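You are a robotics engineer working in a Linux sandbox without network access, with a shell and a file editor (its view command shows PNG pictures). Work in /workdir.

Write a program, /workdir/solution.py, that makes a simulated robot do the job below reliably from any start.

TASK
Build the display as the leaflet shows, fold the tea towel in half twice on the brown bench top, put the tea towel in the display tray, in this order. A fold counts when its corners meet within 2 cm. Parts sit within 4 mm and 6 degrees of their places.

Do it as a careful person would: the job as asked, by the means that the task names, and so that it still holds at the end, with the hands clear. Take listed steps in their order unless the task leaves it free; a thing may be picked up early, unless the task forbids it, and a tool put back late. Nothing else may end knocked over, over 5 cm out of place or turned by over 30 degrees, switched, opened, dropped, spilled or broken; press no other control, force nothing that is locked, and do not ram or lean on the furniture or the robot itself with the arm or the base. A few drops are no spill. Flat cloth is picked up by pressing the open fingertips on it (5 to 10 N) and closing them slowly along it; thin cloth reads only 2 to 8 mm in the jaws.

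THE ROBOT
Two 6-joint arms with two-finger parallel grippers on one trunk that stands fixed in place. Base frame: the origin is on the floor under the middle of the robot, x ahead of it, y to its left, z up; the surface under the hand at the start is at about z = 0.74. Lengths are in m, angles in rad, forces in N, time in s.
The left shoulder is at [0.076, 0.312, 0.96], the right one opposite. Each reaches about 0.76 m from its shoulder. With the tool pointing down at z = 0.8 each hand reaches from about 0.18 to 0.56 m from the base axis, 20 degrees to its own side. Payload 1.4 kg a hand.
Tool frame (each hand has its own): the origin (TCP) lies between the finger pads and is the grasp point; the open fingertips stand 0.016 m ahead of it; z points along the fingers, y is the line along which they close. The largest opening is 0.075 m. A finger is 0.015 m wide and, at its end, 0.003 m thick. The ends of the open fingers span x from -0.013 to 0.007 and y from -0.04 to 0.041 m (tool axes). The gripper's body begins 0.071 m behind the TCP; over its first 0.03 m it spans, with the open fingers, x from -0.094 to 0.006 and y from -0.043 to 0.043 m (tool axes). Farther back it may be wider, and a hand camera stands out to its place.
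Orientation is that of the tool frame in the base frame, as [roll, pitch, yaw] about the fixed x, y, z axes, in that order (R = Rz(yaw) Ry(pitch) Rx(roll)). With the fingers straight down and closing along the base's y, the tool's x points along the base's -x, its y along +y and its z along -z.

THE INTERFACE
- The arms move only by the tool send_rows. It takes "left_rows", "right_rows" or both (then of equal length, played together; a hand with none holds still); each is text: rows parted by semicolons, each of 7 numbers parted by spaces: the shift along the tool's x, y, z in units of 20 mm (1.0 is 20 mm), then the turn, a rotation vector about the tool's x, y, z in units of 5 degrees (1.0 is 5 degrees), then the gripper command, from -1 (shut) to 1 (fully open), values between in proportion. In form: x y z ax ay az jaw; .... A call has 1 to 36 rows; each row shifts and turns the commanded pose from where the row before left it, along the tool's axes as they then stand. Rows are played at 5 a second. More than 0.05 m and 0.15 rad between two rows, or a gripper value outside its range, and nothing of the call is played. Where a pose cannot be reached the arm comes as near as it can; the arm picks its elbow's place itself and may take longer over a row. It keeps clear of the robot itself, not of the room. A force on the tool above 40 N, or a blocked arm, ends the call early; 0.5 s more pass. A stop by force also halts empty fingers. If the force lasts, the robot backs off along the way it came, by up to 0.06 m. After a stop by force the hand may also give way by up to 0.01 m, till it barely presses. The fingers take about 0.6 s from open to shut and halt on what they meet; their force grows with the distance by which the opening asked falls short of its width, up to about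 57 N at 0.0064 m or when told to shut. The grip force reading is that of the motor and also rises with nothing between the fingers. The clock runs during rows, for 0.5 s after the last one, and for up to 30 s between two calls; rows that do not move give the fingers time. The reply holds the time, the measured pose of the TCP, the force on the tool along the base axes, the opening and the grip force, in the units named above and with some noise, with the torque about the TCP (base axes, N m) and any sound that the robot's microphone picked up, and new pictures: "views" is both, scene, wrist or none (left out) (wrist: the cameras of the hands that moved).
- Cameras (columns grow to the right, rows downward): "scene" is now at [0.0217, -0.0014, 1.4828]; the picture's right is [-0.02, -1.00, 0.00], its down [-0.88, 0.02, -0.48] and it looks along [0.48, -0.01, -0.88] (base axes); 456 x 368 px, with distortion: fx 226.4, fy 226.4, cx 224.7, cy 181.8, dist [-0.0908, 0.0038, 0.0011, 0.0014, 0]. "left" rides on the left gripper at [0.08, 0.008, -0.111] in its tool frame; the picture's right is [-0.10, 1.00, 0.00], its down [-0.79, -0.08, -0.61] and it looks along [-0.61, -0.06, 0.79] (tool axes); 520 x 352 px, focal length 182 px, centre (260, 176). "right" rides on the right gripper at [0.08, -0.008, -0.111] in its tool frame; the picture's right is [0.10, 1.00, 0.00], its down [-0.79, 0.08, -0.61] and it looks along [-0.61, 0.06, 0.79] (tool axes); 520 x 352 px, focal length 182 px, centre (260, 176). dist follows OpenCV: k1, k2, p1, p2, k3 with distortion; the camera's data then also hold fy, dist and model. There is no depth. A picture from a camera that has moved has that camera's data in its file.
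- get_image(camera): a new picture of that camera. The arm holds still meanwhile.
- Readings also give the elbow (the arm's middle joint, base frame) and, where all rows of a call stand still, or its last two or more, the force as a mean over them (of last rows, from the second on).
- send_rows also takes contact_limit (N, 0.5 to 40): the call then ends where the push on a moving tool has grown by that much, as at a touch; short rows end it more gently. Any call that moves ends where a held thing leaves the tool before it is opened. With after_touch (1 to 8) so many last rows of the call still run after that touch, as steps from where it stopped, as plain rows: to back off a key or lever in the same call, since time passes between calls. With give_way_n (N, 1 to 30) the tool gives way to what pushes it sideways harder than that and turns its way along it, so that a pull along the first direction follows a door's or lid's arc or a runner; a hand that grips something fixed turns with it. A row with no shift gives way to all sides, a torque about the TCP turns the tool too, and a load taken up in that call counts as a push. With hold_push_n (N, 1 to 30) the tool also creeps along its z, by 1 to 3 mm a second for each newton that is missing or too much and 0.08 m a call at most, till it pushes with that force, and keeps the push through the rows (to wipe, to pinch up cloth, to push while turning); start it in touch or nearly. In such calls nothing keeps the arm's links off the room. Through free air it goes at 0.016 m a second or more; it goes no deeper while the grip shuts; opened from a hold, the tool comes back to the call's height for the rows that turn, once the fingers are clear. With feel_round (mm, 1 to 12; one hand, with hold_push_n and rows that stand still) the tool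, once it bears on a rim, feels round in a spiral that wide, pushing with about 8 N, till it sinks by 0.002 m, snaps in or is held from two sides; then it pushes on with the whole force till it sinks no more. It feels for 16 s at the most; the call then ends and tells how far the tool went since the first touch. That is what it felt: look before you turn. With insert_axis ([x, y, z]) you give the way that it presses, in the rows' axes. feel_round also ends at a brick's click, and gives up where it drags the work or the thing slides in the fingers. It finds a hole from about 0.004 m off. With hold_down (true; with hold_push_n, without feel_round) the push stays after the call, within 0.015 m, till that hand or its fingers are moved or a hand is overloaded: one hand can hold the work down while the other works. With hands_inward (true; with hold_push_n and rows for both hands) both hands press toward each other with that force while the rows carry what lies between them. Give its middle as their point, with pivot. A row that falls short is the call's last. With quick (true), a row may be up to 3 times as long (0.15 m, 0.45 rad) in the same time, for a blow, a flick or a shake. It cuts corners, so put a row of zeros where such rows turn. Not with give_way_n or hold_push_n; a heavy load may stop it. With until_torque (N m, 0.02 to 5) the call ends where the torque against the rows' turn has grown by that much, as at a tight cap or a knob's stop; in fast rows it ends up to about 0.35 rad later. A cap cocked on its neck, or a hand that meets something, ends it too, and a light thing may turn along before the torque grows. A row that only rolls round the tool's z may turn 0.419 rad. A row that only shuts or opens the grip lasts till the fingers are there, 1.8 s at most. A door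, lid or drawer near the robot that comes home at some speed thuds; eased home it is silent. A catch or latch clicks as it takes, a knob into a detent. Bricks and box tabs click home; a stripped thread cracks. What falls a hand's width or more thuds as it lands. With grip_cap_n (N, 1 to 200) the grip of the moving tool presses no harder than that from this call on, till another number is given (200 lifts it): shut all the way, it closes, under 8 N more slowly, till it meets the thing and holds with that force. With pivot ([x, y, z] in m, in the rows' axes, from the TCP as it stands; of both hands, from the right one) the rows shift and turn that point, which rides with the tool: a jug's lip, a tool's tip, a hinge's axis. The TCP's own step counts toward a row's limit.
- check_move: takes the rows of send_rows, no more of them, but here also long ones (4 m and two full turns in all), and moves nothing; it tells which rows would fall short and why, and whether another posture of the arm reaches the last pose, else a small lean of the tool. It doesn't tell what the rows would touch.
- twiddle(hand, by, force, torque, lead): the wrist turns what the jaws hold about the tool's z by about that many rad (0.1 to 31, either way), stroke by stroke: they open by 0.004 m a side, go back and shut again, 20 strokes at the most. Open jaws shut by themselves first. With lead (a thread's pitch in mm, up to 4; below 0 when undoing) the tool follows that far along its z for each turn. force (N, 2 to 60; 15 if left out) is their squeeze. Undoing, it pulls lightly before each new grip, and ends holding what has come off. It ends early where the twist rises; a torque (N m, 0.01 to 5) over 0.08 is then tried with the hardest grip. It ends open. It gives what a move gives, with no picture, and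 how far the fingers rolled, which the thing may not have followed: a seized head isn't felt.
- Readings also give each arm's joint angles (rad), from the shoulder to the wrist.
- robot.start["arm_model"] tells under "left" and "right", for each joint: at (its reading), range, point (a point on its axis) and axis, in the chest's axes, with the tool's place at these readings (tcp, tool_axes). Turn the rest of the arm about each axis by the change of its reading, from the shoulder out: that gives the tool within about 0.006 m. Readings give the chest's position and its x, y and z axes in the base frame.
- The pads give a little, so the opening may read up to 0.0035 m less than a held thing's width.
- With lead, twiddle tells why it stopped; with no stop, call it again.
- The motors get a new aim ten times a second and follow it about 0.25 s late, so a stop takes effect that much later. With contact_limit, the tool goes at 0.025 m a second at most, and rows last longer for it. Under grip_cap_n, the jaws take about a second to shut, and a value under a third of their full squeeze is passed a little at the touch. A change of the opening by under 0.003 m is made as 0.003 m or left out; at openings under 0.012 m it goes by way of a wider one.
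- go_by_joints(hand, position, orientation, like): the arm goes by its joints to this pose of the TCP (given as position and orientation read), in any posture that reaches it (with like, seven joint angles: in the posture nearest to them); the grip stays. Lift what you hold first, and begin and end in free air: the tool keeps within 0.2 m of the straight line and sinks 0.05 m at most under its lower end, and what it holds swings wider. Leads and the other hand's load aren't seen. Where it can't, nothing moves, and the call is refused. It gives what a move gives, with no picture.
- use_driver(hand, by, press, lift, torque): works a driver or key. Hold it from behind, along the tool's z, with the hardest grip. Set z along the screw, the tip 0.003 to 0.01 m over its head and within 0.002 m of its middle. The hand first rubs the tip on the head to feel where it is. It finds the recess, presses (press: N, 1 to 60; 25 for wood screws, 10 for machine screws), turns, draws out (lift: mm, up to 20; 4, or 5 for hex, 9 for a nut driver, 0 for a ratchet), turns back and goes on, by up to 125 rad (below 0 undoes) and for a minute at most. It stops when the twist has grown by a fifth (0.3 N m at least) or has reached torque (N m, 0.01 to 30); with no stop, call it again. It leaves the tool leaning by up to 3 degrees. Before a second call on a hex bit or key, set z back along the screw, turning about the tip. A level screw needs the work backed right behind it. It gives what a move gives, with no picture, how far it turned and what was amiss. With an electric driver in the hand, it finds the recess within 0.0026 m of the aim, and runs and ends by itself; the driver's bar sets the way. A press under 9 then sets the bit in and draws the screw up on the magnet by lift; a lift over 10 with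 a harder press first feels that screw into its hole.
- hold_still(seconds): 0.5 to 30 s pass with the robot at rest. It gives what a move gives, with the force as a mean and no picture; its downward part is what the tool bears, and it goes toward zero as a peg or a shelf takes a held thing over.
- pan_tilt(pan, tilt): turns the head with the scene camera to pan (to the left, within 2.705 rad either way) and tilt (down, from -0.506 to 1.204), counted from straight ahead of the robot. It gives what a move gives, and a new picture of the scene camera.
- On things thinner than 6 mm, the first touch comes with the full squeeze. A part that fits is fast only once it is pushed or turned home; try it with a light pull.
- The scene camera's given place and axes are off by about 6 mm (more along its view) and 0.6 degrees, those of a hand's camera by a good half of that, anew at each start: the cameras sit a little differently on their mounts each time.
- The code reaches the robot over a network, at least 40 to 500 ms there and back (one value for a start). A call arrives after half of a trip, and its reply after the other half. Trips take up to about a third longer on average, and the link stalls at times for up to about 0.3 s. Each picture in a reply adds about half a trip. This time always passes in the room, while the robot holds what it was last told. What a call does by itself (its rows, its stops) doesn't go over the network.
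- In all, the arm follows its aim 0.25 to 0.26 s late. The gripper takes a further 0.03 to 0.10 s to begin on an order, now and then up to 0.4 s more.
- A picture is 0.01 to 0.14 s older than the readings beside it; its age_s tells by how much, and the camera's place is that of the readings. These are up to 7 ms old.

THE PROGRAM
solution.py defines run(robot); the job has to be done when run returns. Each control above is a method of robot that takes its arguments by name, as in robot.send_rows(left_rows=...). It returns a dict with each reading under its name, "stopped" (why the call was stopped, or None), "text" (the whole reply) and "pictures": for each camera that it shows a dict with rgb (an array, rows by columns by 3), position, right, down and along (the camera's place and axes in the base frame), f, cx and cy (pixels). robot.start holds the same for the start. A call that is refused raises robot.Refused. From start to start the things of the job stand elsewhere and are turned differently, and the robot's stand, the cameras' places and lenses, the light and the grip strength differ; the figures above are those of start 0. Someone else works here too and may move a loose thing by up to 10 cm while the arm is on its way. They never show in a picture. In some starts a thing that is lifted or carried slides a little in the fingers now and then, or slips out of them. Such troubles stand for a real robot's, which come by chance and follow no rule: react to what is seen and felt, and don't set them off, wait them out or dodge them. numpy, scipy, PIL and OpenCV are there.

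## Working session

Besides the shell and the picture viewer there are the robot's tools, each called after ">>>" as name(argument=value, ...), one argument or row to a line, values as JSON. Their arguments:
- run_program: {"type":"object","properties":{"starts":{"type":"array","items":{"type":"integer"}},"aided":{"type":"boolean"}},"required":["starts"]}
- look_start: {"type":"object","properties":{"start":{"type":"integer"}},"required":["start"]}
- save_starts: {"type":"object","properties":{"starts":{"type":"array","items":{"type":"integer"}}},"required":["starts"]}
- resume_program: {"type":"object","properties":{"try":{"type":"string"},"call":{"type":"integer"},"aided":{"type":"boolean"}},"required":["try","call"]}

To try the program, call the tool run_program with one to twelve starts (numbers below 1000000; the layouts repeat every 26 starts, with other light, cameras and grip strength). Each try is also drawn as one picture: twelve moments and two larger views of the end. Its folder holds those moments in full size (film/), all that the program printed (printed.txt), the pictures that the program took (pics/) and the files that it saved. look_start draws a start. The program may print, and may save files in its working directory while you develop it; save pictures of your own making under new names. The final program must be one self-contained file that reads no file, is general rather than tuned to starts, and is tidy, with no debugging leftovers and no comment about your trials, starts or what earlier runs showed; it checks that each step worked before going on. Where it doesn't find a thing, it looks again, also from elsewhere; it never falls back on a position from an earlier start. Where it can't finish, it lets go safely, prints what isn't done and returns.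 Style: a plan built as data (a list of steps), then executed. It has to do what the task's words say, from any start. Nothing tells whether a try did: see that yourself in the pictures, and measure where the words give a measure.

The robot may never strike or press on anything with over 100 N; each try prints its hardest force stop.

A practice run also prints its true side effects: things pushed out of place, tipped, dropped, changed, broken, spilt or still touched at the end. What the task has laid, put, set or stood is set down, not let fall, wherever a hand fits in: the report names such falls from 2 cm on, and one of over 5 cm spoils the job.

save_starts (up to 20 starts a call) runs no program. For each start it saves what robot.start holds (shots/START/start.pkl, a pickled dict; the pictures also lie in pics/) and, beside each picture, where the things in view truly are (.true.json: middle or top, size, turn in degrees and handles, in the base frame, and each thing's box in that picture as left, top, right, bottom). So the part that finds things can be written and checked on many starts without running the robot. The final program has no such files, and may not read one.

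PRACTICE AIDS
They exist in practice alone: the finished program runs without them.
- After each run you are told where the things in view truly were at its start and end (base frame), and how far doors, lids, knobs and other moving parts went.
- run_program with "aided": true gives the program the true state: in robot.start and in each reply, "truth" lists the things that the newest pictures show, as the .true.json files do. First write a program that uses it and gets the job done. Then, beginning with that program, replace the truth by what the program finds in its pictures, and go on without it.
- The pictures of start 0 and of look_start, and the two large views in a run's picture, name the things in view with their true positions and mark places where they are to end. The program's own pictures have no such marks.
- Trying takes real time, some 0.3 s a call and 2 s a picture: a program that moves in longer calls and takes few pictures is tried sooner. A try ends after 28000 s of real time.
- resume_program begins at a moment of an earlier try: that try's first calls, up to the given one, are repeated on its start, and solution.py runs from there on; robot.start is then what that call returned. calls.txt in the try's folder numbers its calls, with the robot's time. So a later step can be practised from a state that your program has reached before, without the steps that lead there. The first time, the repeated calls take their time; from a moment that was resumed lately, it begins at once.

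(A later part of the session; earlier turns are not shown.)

View /workdir/runs/064_start347/film.png

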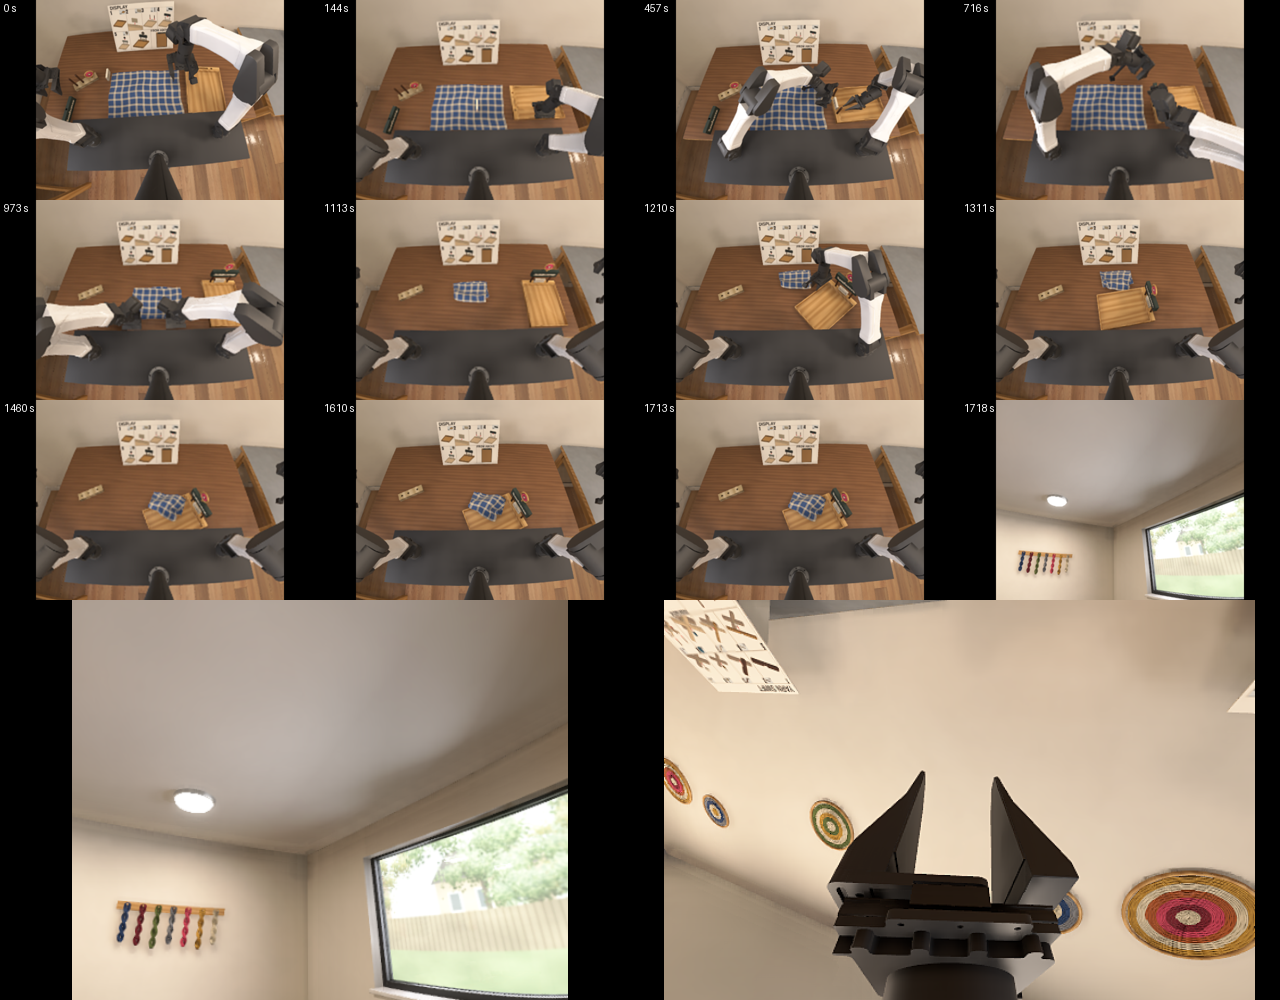

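```bash
cd /workdir; ls src; wc -l src/*; cat src/n_display.py
```

```text
a_kin.py
c_solid.py
d_view.py
e_belief.py
f_shapes.py
g_match.py
h_rig.py
i_world.py
j_moves.py
k_survey.py
l_grasps.py
m_hands.py
n_display.py
o_towel.py
z_main.py
   138 src/a_kin.py
   111 src/c_solid.py
   102 src/d_view.py
   125 src/e_belief.py
    91 src/f_shapes.py
   113 src/g_match.py
   229 src/h_rig.py
   355 src/i_world.py
   150 src/j_moves.py
   147 src/k_survey.py
    64 src/l_grasps.py
   146 src/m_hands.py
   367 src/n_display.py
   527 src/o_towel.py
    90 src/z_main.py
  2755 total


LABEL_DEPTH, POST_DEPTH, SIGN_DEPTH, HOOP_DEPTH = 0.014, 0.022, 0.02, 0.018
SIGN_SEAT = np.array([0, RAIL_Y, RAIL_Z - POST_DEPTH + 0.11 - SIGN_DEPTH])
HOOP_SEAT = SIGN_SEAT + UP * (0.05 - HOOP_DEPTH)
# How a part can shift in its socket. The posts rock in their holes, and with them the sign.
ROCKING = spread(0, np.array([2.5, 1, 0]))
PLAY = {LABEL: SEATED, POST: SEATED + spread(0, np.array([1.5, 1.5, 0])),
        HOOP: SEATED + spread(0, np.array([0, 0, 2.5])),
        SIGN: SEATED / 3 + doubt_about(UP * (SIGN_DEPTH - 0.11), np.eye(3), ROCKING, pose())}
WATCH_VIEWS = [(heading, tilt, aside) for heading in (-0.9, -0.6, -0.3, 0, 0.3, 0.6) for tilt in (1.1, 0.9, 0.7)
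               for aside in (-0.5, 0, 0.5)]


# Ways into a tight socket. A part leans so that one corner dips in, slides to the socket's wall and is stood up
# against that. Each way gives that corner and where it first touches (mm along and across), then its stages: the
# lean along and across and the twist (degrees), and the force along, across and up (N).
ASTRAY = 24
PEG_WAY = ((0, 6), (0, -4), [(0, 20, 0, 0, 3, -2), (0, 20, 0, 0, 2, -3), (0, 0, 0, 0, 1.2, -3.5)])
WAYS = {
    POST: PEG_WAY,
    HOOP: PEG_WAY,
    SIGN: ((0, 6), (0, 4), [(0, 20, 0, 0, -2.5, -2), (0, 20, 0, 1.5, -1.2, -2), (0, 20, 0, -1.5, -1.2, -2),
                            (0, 0, 0, 0, -1, -4)]),
    LABEL: ((35, 6), (-4, -4), [(7, 20, 3, 3, 2.5, -2), (7, 20, 3, 3, 0.6, -2), (0, 20, 3, 1.5, 0.3, -2.5),
                                (0, 20, 0, 0, 2, -2), (0, 0, 0, 0, 1.2, -4)]),
}


class Socket:
    """The place of a part: its pose on the thing that takes it, and how deep it goes in there."""

    def __init__(self, host, point, depth):
        self.host, self.local, self.depth = host, pose(np.array(point) - UP * depth), depth
        self.misses = 0

    @property
    def T(self):
        return self.host.T @ self.local


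class Entry:
    """One way of a part into its socket: its turn there, and the directions along and across."""

    def __init__(self, socket, shape, turn, along, across):
        self.socket, self.turn, self.axes = socket, pose(R=rz(turn)), np.array([along, across, UP])
        corner, start, stages = WAYS[shape]
        self.corner, self.start = np.array(corner) @ self.axes[:2] / 1000, np.array([*start, 0.0])
        self.leans, self.forces = np.hsplit(np.array(stages, float), 2)

    @property
    def seat(self):
        return self.socket.T @ self.turn

    def pose(self, lean, at):
        """The part's pose at this lean, with its corner so many mm from the socket's mouth."""
        place = self.corner + UP * self.socket.depth + at @ self.axes / 1000
        R = rot(np.cross(*self.axes[:2]) * np.radians(lean[2])) @ rot(np.cross(UP, np.radians(lean) @ self.axes))
        return self.socket.T @ pose(place, R) @ pose(-self.corner) @ self.turn

    def over(self, height):
        return self.pose(self.leans[0], self.start + UP * height)

    def holds(self, T):
        """Whether a part at T sits in the socket."""
        off = inv(self.seat) @ T
        return np.hypot(*off[:2, 3]) < 0.009 and off[2, 3] < 0.004 and off[2, 2] > np.cos(0.14)

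    def reached(self, T):
        """Where the corner is, with the part at T."""
        place = apply(inv(self.socket.T) @ T @ inv(self.turn), self.corner)
        return self.axes @ (place - self.corner - UP * self.socket.depth) * 1000


class Builder(Handler):
    """Moves the tray and fits the parts of the display."""

    def tray_path(self, goal):
        """Poses that slide the tray toward a goal, swerving round the towel and the leaflet."""
        world = self.world
        outlines = [thing.corners for thing in (world.towel, world.leaflet.known and world.leaflet) if thing]
        return slide_path(on_bench(world.tray.T), goal, TRAY.corners, outlines, 0.02)

    def move_tray(self, goal):
        tray, arm = self.world.tray, self.arm["right"]
        for attempt in range(5):
            self.locate(tray)
            path = self.tray_path(goal)
            distance, angle = gap(tray.T, path[-1])
            if distance + 0.2 * angle < 0.02 + 0.008 * attempt:
                return
            for count in (len(path), len(path) * 2 // 3, len(path) // 3):
                poses = [tray.T] + path[:count][::-3]
                rated = [(min(min(arm.ease(T @ g.T) for T in poses), 0.3) - 0.3 * g.cost, g) for g in TRAY_GRASPS]
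                grasp = next((g for ease, g in sorted(rated, key=lambda entry: -entry[0])
                              if ease > 0.03 and self.can_hold("right", tray, g, tray.T, 0.008)
                              and all(self.room("right", arm.solve(T @ g.T), BEAM) > 0.025 for T in poses)), None)
                if grasp:
                    self.drag_tray(grasp, goal, count / len(path))
                    break
        raise Trouble("the tray does not get to its place")

    def drag_tray(self, grasp, goal, share):
        tray, arm = self.world.tray, self.arm["right"]
        self.come_to("right", tray, grasp)
        self.rig.set_jaws({"right": 0.0}, rows=5)
        path, G = self.tray_path(goal), inv(on_bench(tray.T)) @ arm.tool
        if arm.width > 0.002:
            path = path[:round(len(path) * share)]
            aims = [T @ G for T in path]
            for _ in range(2):
                self.rig.follow({"right": aims}, free=False)
                tray.put(None, on_bench(arm.tool @ inv(G)), STANDING, STANDING)
                if not self.look("right", [tray]) or gap(tray.T, path[-1])[0] > 0.04 or self.rig.stopped:
                    break
                back = inv(on_bench(tray.T))
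                aims, G = line(aims[-1], path[-1] @ back @ aims[-1], 0.008, 0.03), back @ arm.tool
            self.rig.move("right", arm.tool, free=False)
        self.let_go("right", grasp.opening, 0.07)
        self.look("right", [tray])

    def set_tray_up(self):
        """Slides the tray to where both hands reach its rail, just right of the towel."""
        x, y, _ = self.world.towel.corners.min(0)
        self.move_tray(pose([max(0.36, x + 0.09), y - 0.06 - RAIL_Y, BENCH_Z]))

    def entries(self, part, grasp, socket):
        """The entries by which the right hand can bring a part into its socket with this grasp, the best first."""
        arm, count = self.arm["right"], 24 if part.shape is POST else 2
        obstacles = self.obstacles("right", [part], other_arm=False)

        def awkward(turn):
            T = socket.T @ pose(R=rz(turn)) @ grasp.T
            return -arm.comfort(T) - 0.25 * T[1, 2]

        for turn in sorted(np.arange(count) * 2 * np.pi / count, key=awkward)[:8]:
            if not self.can_hold("right", part, grasp, socket.T @ pose(R=rz(turn)), 0.003, True):
                continue
            if part.shape in (POST, HOOP):
                closing = unit(rz(turn) @ grasp.T[:3, 1] * (1, 1, 0))
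                ways = [(np.cross(closing, UP), s * closing) for s in (1, -1)]
            else:
                ways = [(a * X_AXIS, b * Y_AXIS) for a in (1, -1) for b in (1, -1)]
            entries = [Entry(socket, part.shape, turn, *axes) for axes in ways]
            for entry in sorted(entries, key=lambda e: (e.over(0) @ grasp.T)[2, 2] - arm.comfort(e.over(0) @ grasp.T)):
                tools = [entry.pose(lean, -UP * 5) @ grasp.T for lean in np.unique(entry.leans, axis=0)]
                if self.can_lift("right", entry.over(0) @ grasp.T, 0.025) and all(
                        self.fits("right", T, obstacles, 0.004, width=grasp.width, load=False) for T in tools):
                    yield entry

    def holds(self, part, T):
        """The ways in which a part can be picked up from T."""
        sides = [side for side, s in SIDE.items() if s * T[1, 3] < 0.16 or self.care < 0.3]
        holds = [(side, g) for side in sides for g in GRASPS[part.shape]
                 if self.can_lift(side, T @ g.aim, 0.035) and self.can_hold(side, part, g, T)]
        return sorted(holds, key=lambda hold: hold[1].cost - 2 * min(0.25, self.arm[hold[0]].ease(T @ hold[1].aim)))

    def relay_places(self, part, rest):
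        """Free poses between the arms at which a part can be set down and taken up again."""
        near = self.world.towel.corners[:, 0].min() + 0.02 + 0.3 * np.ptp(part.shape.corners, axis=0).max()
        others = self.others(part)
        for yaw in np.radians([0, 180, 25, -25, 155, 205, 55, -55, 125, 235, 90, 270]):
            for dx, y in ((0, 0), (0, 0.07), (0, -0.07), (0.06, 0)):
                T = pose([max(0.33, near) + dx, y, BENCH_Z + 0.001], rz(yaw)) @ rest
                if clearance(placed(part.shape.solids, T), others) >= 0.03:
                    yield T

    def put_down(self, side, part):
        """Sets a part down between the arms in any way that the hand can, the steadiest first."""
        grasp, shape = Grasp(inv(part.local), self.arm[side].width), part.shape
        rests = {POST: [FLAT[0] @ rz(k * np.pi / 6) for k in range(12)], HOOP: FLAT}.get(shape, (np.eye(3), *FLAT))
        for self.care, tilt in product((1.0, 0.3), (0, 0.12, -0.12, 0.25, -0.25, 0.6, -0.6, 1.0, -1.0)):
            for R in [R @ rot(axis * tilt) for R in rests for axis in (grasp.T[:3, 1], grasp.T[:3, 0])]:
                for T in self.relay_places(part, pose(-UP * (shape.corners @ R[2]).min(), R)):
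                    if self.can_hold(side, part, grasp, T, leaving=True) and self.can_lift(side, T @ grasp.T, 0.04):
                        self.set_down(side, part, T)
                        return part.lose()

    def way_on(self, part, holds, socket):
        """The best of these holds for getting a part to its socket, and the move that follows it; or None."""
        turns = (0,) if self.holder(part) == "right" or self.care < 0.3 else np.array([0, -0.06, 0.06]) * self.care
        fitting = cache(lambda grasp: all(any(self.entries(part, grasp.turned(turn), socket)) for turn in turns))
        for side, grasp in holds:
            if side == "right" and (grasp.cost < 0.3 or part.shape in (POST, HOOP)) and fitting(grasp):
                return side, grasp, (self.insert, part, socket)
        if part.shape in (LABEL, SIGN):
            finals = [g for g in GRASPS[part.shape] if g.cost < 0.3 and fitting(g)]
            places = [T for T in self.relay_places(part, pose())
                      if any(self.can_hold("right", part, g, T) for g in finals)]
            for side, grasp in holds:
                for T in places:
                    if self.can_hold(side, part, grasp, T, leaving=True) and self.can_lift(side, T @ grasp.T, 0.04):
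                        return side, grasp, (self.set_down, side, part, T)
        pairs = [(grasp, final) for side, grasp in holds if side == "left" for final in GRASPS[part.shape]
                 if final.cost < 1.3 and np.linalg.norm((grasp.T - final.T) @ (0, 0, PAD, 1)) > 0.012]
        for margin in (0.015, 0.007):
            for grasp, final in sorted(pairs, key=lambda pair: pair[0].cost + pair[1].cost):
                if fitting(final) and self.hands_clear(grasp, final, margin * max(self.care, 0.4)):
                    T = self.meeting(part, grasp, final)
                    if T is not None:
                        return "left", grasp, (self.hand_over, part, final, T)
        return None

    def fit(self, part, socket):
        """Brings a part from wherever it is into its socket."""
        for _ in range(14):
            side = self.holder(part)
            if not side:
                self.locate(part)
                if part.parent is socket.host:
                    return
            for self.care in (1.0, 0.5, 0.15):
                holds = [(side, Grasp(inv(part.local), self.arm[side].width))] if side else self.holds(part, part.T)
                way = self.way_on(part, holds, socket)
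                if way:
                    break
            else:
                if side:
                    self.put_down(side, part)
                raise Trouble(f"no way to get the {part.name} to its place")
            if side:
                way[2][0](*way[2][1:])
            else:
                self.pick(way[0], part, way[1])
        raise Trouble(f"the {part.name} does not get to its place")

    def watch_poses(self, part, entry):
        """Two poses from which the left camera sees a part over its socket from two sides, the better one last."""
        left, right = self.arm["left"], self.arm["right"]
        tool, mouth = entry.seat @ inv(part.local), entry.seat[:3, 3] + UP * entry.socket.depth
        busy = [s for P in (shifted(tool, UP * 0.03), tool, drawn_back(tool, 0.04))
                for s in right.solids(right.need(P), right.width + LOOSE)]
        fixed = right.solids(right.q, right.width) + self.others(part)
        edges = apply(part.T, part.shape.edges[:, :3])
        marks, rated = edges[edges[:, 2] < part.middle[2]], []
        obstacles, outward = self.obstacles("left") + busy, heading_of(mouth - arm_base("left"))
        for heading, tilt, aside in WATCH_VIEWS:
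            poses = (viewpoint(mouth, far, outward + heading, tilt, aside) for far in np.arange(0.19, 0.44, 0.04))
            P = next((P for P in poses if self.fits("left", P, obstacles, 0.03)), None)
            if P is None:
                continue
            eye = (P @ left.camera.local)[:3, 3]
            screens = [(s, Q, 0.002) for s, Q in fixed + fingers(P, OPENING)]
            sight = unit(mouth - eye)
            rated.append((0.3 * abs(sight @ right.tool[:3, 1]) + 0.8 * min(-sight[2], 0.45) - 0.1 * abs(aside)
                          - hidden(eye, marks, screens).mean() - 2 * np.linalg.norm(eye - mouth), sight, P))
        if not rated:
            raise Trouble(f"the left camera gets no view of the {part.name}'s place")
        best = max(rated, key=lambda view: view[0])
        other = max(rated, key=lambda view: view[0] + np.linalg.norm(np.cross(view[1], best[1])))
        return [other[2], best[2]][other is best:]

    def insert(self, part, socket):
        arm, world = self.arm["right"], self.world
        entries = list(islice(self.entries(part, Grasp(inv(part.local), arm.width), socket), 1 + socket.misses % 4))
        entry = entries[socket.misses % 4 % len(entries)]
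        display = [thing for thing in world.things if world.tray in (thing, thing.parent)]
        with suppress(Missing):
            self.confirm("scene", world.tray)
        self.make_way("left", socket.T[:3, 3])
        self.open_hand("left")
        self.carry_to("right", part, entry.over(15))
        with suppress(Missing):
            self.confirm("right", world.tray)
        seen = self.look("right", display[1:])
        for P in self.watch_poses(part, entry):
            self.go("left", P)
            seen += self.look("left", display + [part])
        seen += self.look("right", display + [part])
        self.check_width("right", part)
        if socket.host not in seen:
            raise Trouble(f"the {socket.host.name} is not where it was")
        if np.dot(gap(part.T, entry.over(15)), (1, 0.1)) > 0.035:
            return
        home = self.slide_in(part, entry)
        if home and part.shape in (SIGN, HOOP):
            upright = shifted(entry.seat, (part.T - entry.seat)[:3, 3] * UP)
            self.rig.move("right", upright @ inv(part.local), 0.003, 0.02, free=False)
            world.belief.forget(world.sign, PLAY[SIGN], 1.0)
        elif home:
            world.tray.local = shifted(world.tray.T, (part.T - entry.seat)[:3, 3] * (0.7, 0.7, 0))
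            self.rig.move("right", arm.tool, free=False)
        world.belief.forget(world.tray, STANDING / 3, 1.0)
        world.belief.forget(part, part.play / 3, 1.0)
        if not (home and part in self.look_twice(display + [part]) and entry.holds(part.T)):
            socket.misses += 1
            self.rig.move("right", shifted(arm.tool, UP * (0.015 - entry.reached(part.T)[2] / 1000)), 0.003, free=False)
            return
        part.put(socket.host, entry.seat, PLAY[part.shape], PLAY[part.shape])
        self.let_go("right", arm.width + LOOSE)
        if part not in self.look_twice(display + [part]):
            raise Trouble(f"the {part.name} has not stayed in its place")

    def display_true(self):
        """Whether a close look from two sides shows the sign upright, and the hoop on it and in line with it."""
        world, seen = self.world, []
        self.locate(world.tray)
        for part in (world.sign, world.hoop):
            world.belief.forget(part, part.play, 1.0)
        for heading in (0.7, -0.7):
            side = self.look_closely(world.sign.middle, [(0.26, heading * share, 0.55) for share in (1, 0.5, 0)])
            seen += self.look(side, [world.tray, world.sign, world.hoop])
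        if world.sign not in seen:
            raise Trouble("the sign is not to be seen on its posts")
        off = inv(world.tray.T @ pose(HOOP_SEAT)) @ world.hoop.T
        return np.hypot(*apply(off, HOOP.middle)[:2]) < 0.0045 and abs(off[1, 0]) < 0.09

    def true_up(self, anyway=False):
        """Stands the sign upright and turns the hoop into line, by gripping the hoop just where it belongs."""
        world = self.world
        for attempt in range(3):
            if (attempt or not anyway) and self.display_true():
                return
            seat, self.care = world.tray.T @ pose(HOOP_SEAT), 1.0
            holds = [(side, g) for side, g in self.holds(world.hoop, seat) if g.cost < 0.3 and g.width < 0.01]
            if not holds:
                raise Trouble("the hoop is out of reach")
            side, grasp = holds[0]
            self.make_way(OTHER[side], seat[:3, 3])
            self.open_hand(side, 0.045)
            self.go(side, self.stand_off(side, seat @ grasp.T, 0.07))
            self.confirm(side, world.tray)
            seat = world.tray.T @ pose(HOOP_SEAT)
            self.rig.move(side, seat @ grasp.T, 0.008)
            self.rig.settle({side: seat @ grasp.T}, 0.001, 3)
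            self.rig.set_jaws({side: 0.0}, rows=10)
            self.let_go(side, 0.03)
            for part, place in ((world.sign, SIGN_SEAT), (world.hoop, HOOP_SEAT)):
                part.put(part.parent, world.tray.T @ pose(place), part.play / 4, part.play)
        raise Trouble("the display does not stand true")

    def look_twice(self, things):
        return self.look("right", things) + self.look("left", things)

    def press(self, part, entry, stops):
        """Moves the part through leans, places of its corner and forces there. Returns where the corner gets to."""
        arm, path = self.arm["right"], []
        for lean, at, force in stops:
            T = entry.pose(lean, at)
            corner = apply(T @ inv(entry.turn), entry.corner)
            path.append(arm.pressing(T @ inv(part.local), corner, entry.socket.T[:3, :3] @ (force @ entry.axes)))
        if not (self.rig.track({"right": path}, free=False) and arm.aim_known):
            raise Trouble(f"the {part.name} cannot be led to its place")
        return entry.reached(part.T)

    def slide_in(self, part, entry):
        """Feels a part into its socket. Returns whether the hand has gone all the way."""
        lean, force, depth = entry.leans[0], -1.5 * UP, entry.socket.depth * 1000
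        kept = np.array([part.shape is LABEL, 1, 1])
        self.rig.move("right", entry.over(6) @ inv(part.local), 0.005)
        self.rig.settle({"right": entry.over(6) @ inv(part.local)}, 0.0015, 2)
        self.check_width("right", part)
        at = self.press(part, entry, [(lean, entry.start + UP * z, force * (z < 0)) for z in (3, 0, -1)])
        for next_lean, next_force in zip(entry.leans, entry.forces):
            count = 3 + int(np.abs(next_lean - lean).max() / 2.5)
            at = self.press(part, entry, [(lean + (next_lean - lean) * k / count, at * kept,
                                           force + (next_force - force) * min(1, k / 3)) for k in range(1, count + 1)])
            lean, force = next_lean, next_force
            if abs(at[1]) > ASTRAY:
                return False
        for _ in range(4):
            if at[2] < 1 - depth or np.hypot(*at[:2]) > ASTRAY:
                break
            before, at = at, self.press(part, entry, [(lean, at * kept - UP * z, -4 * UP) for z in (1, 2, 3)])
            if at[2] > before[2] - 1.5:
                break
        return at[2] < 4 - depth and abs(at[1]) <= ASTRAY
```

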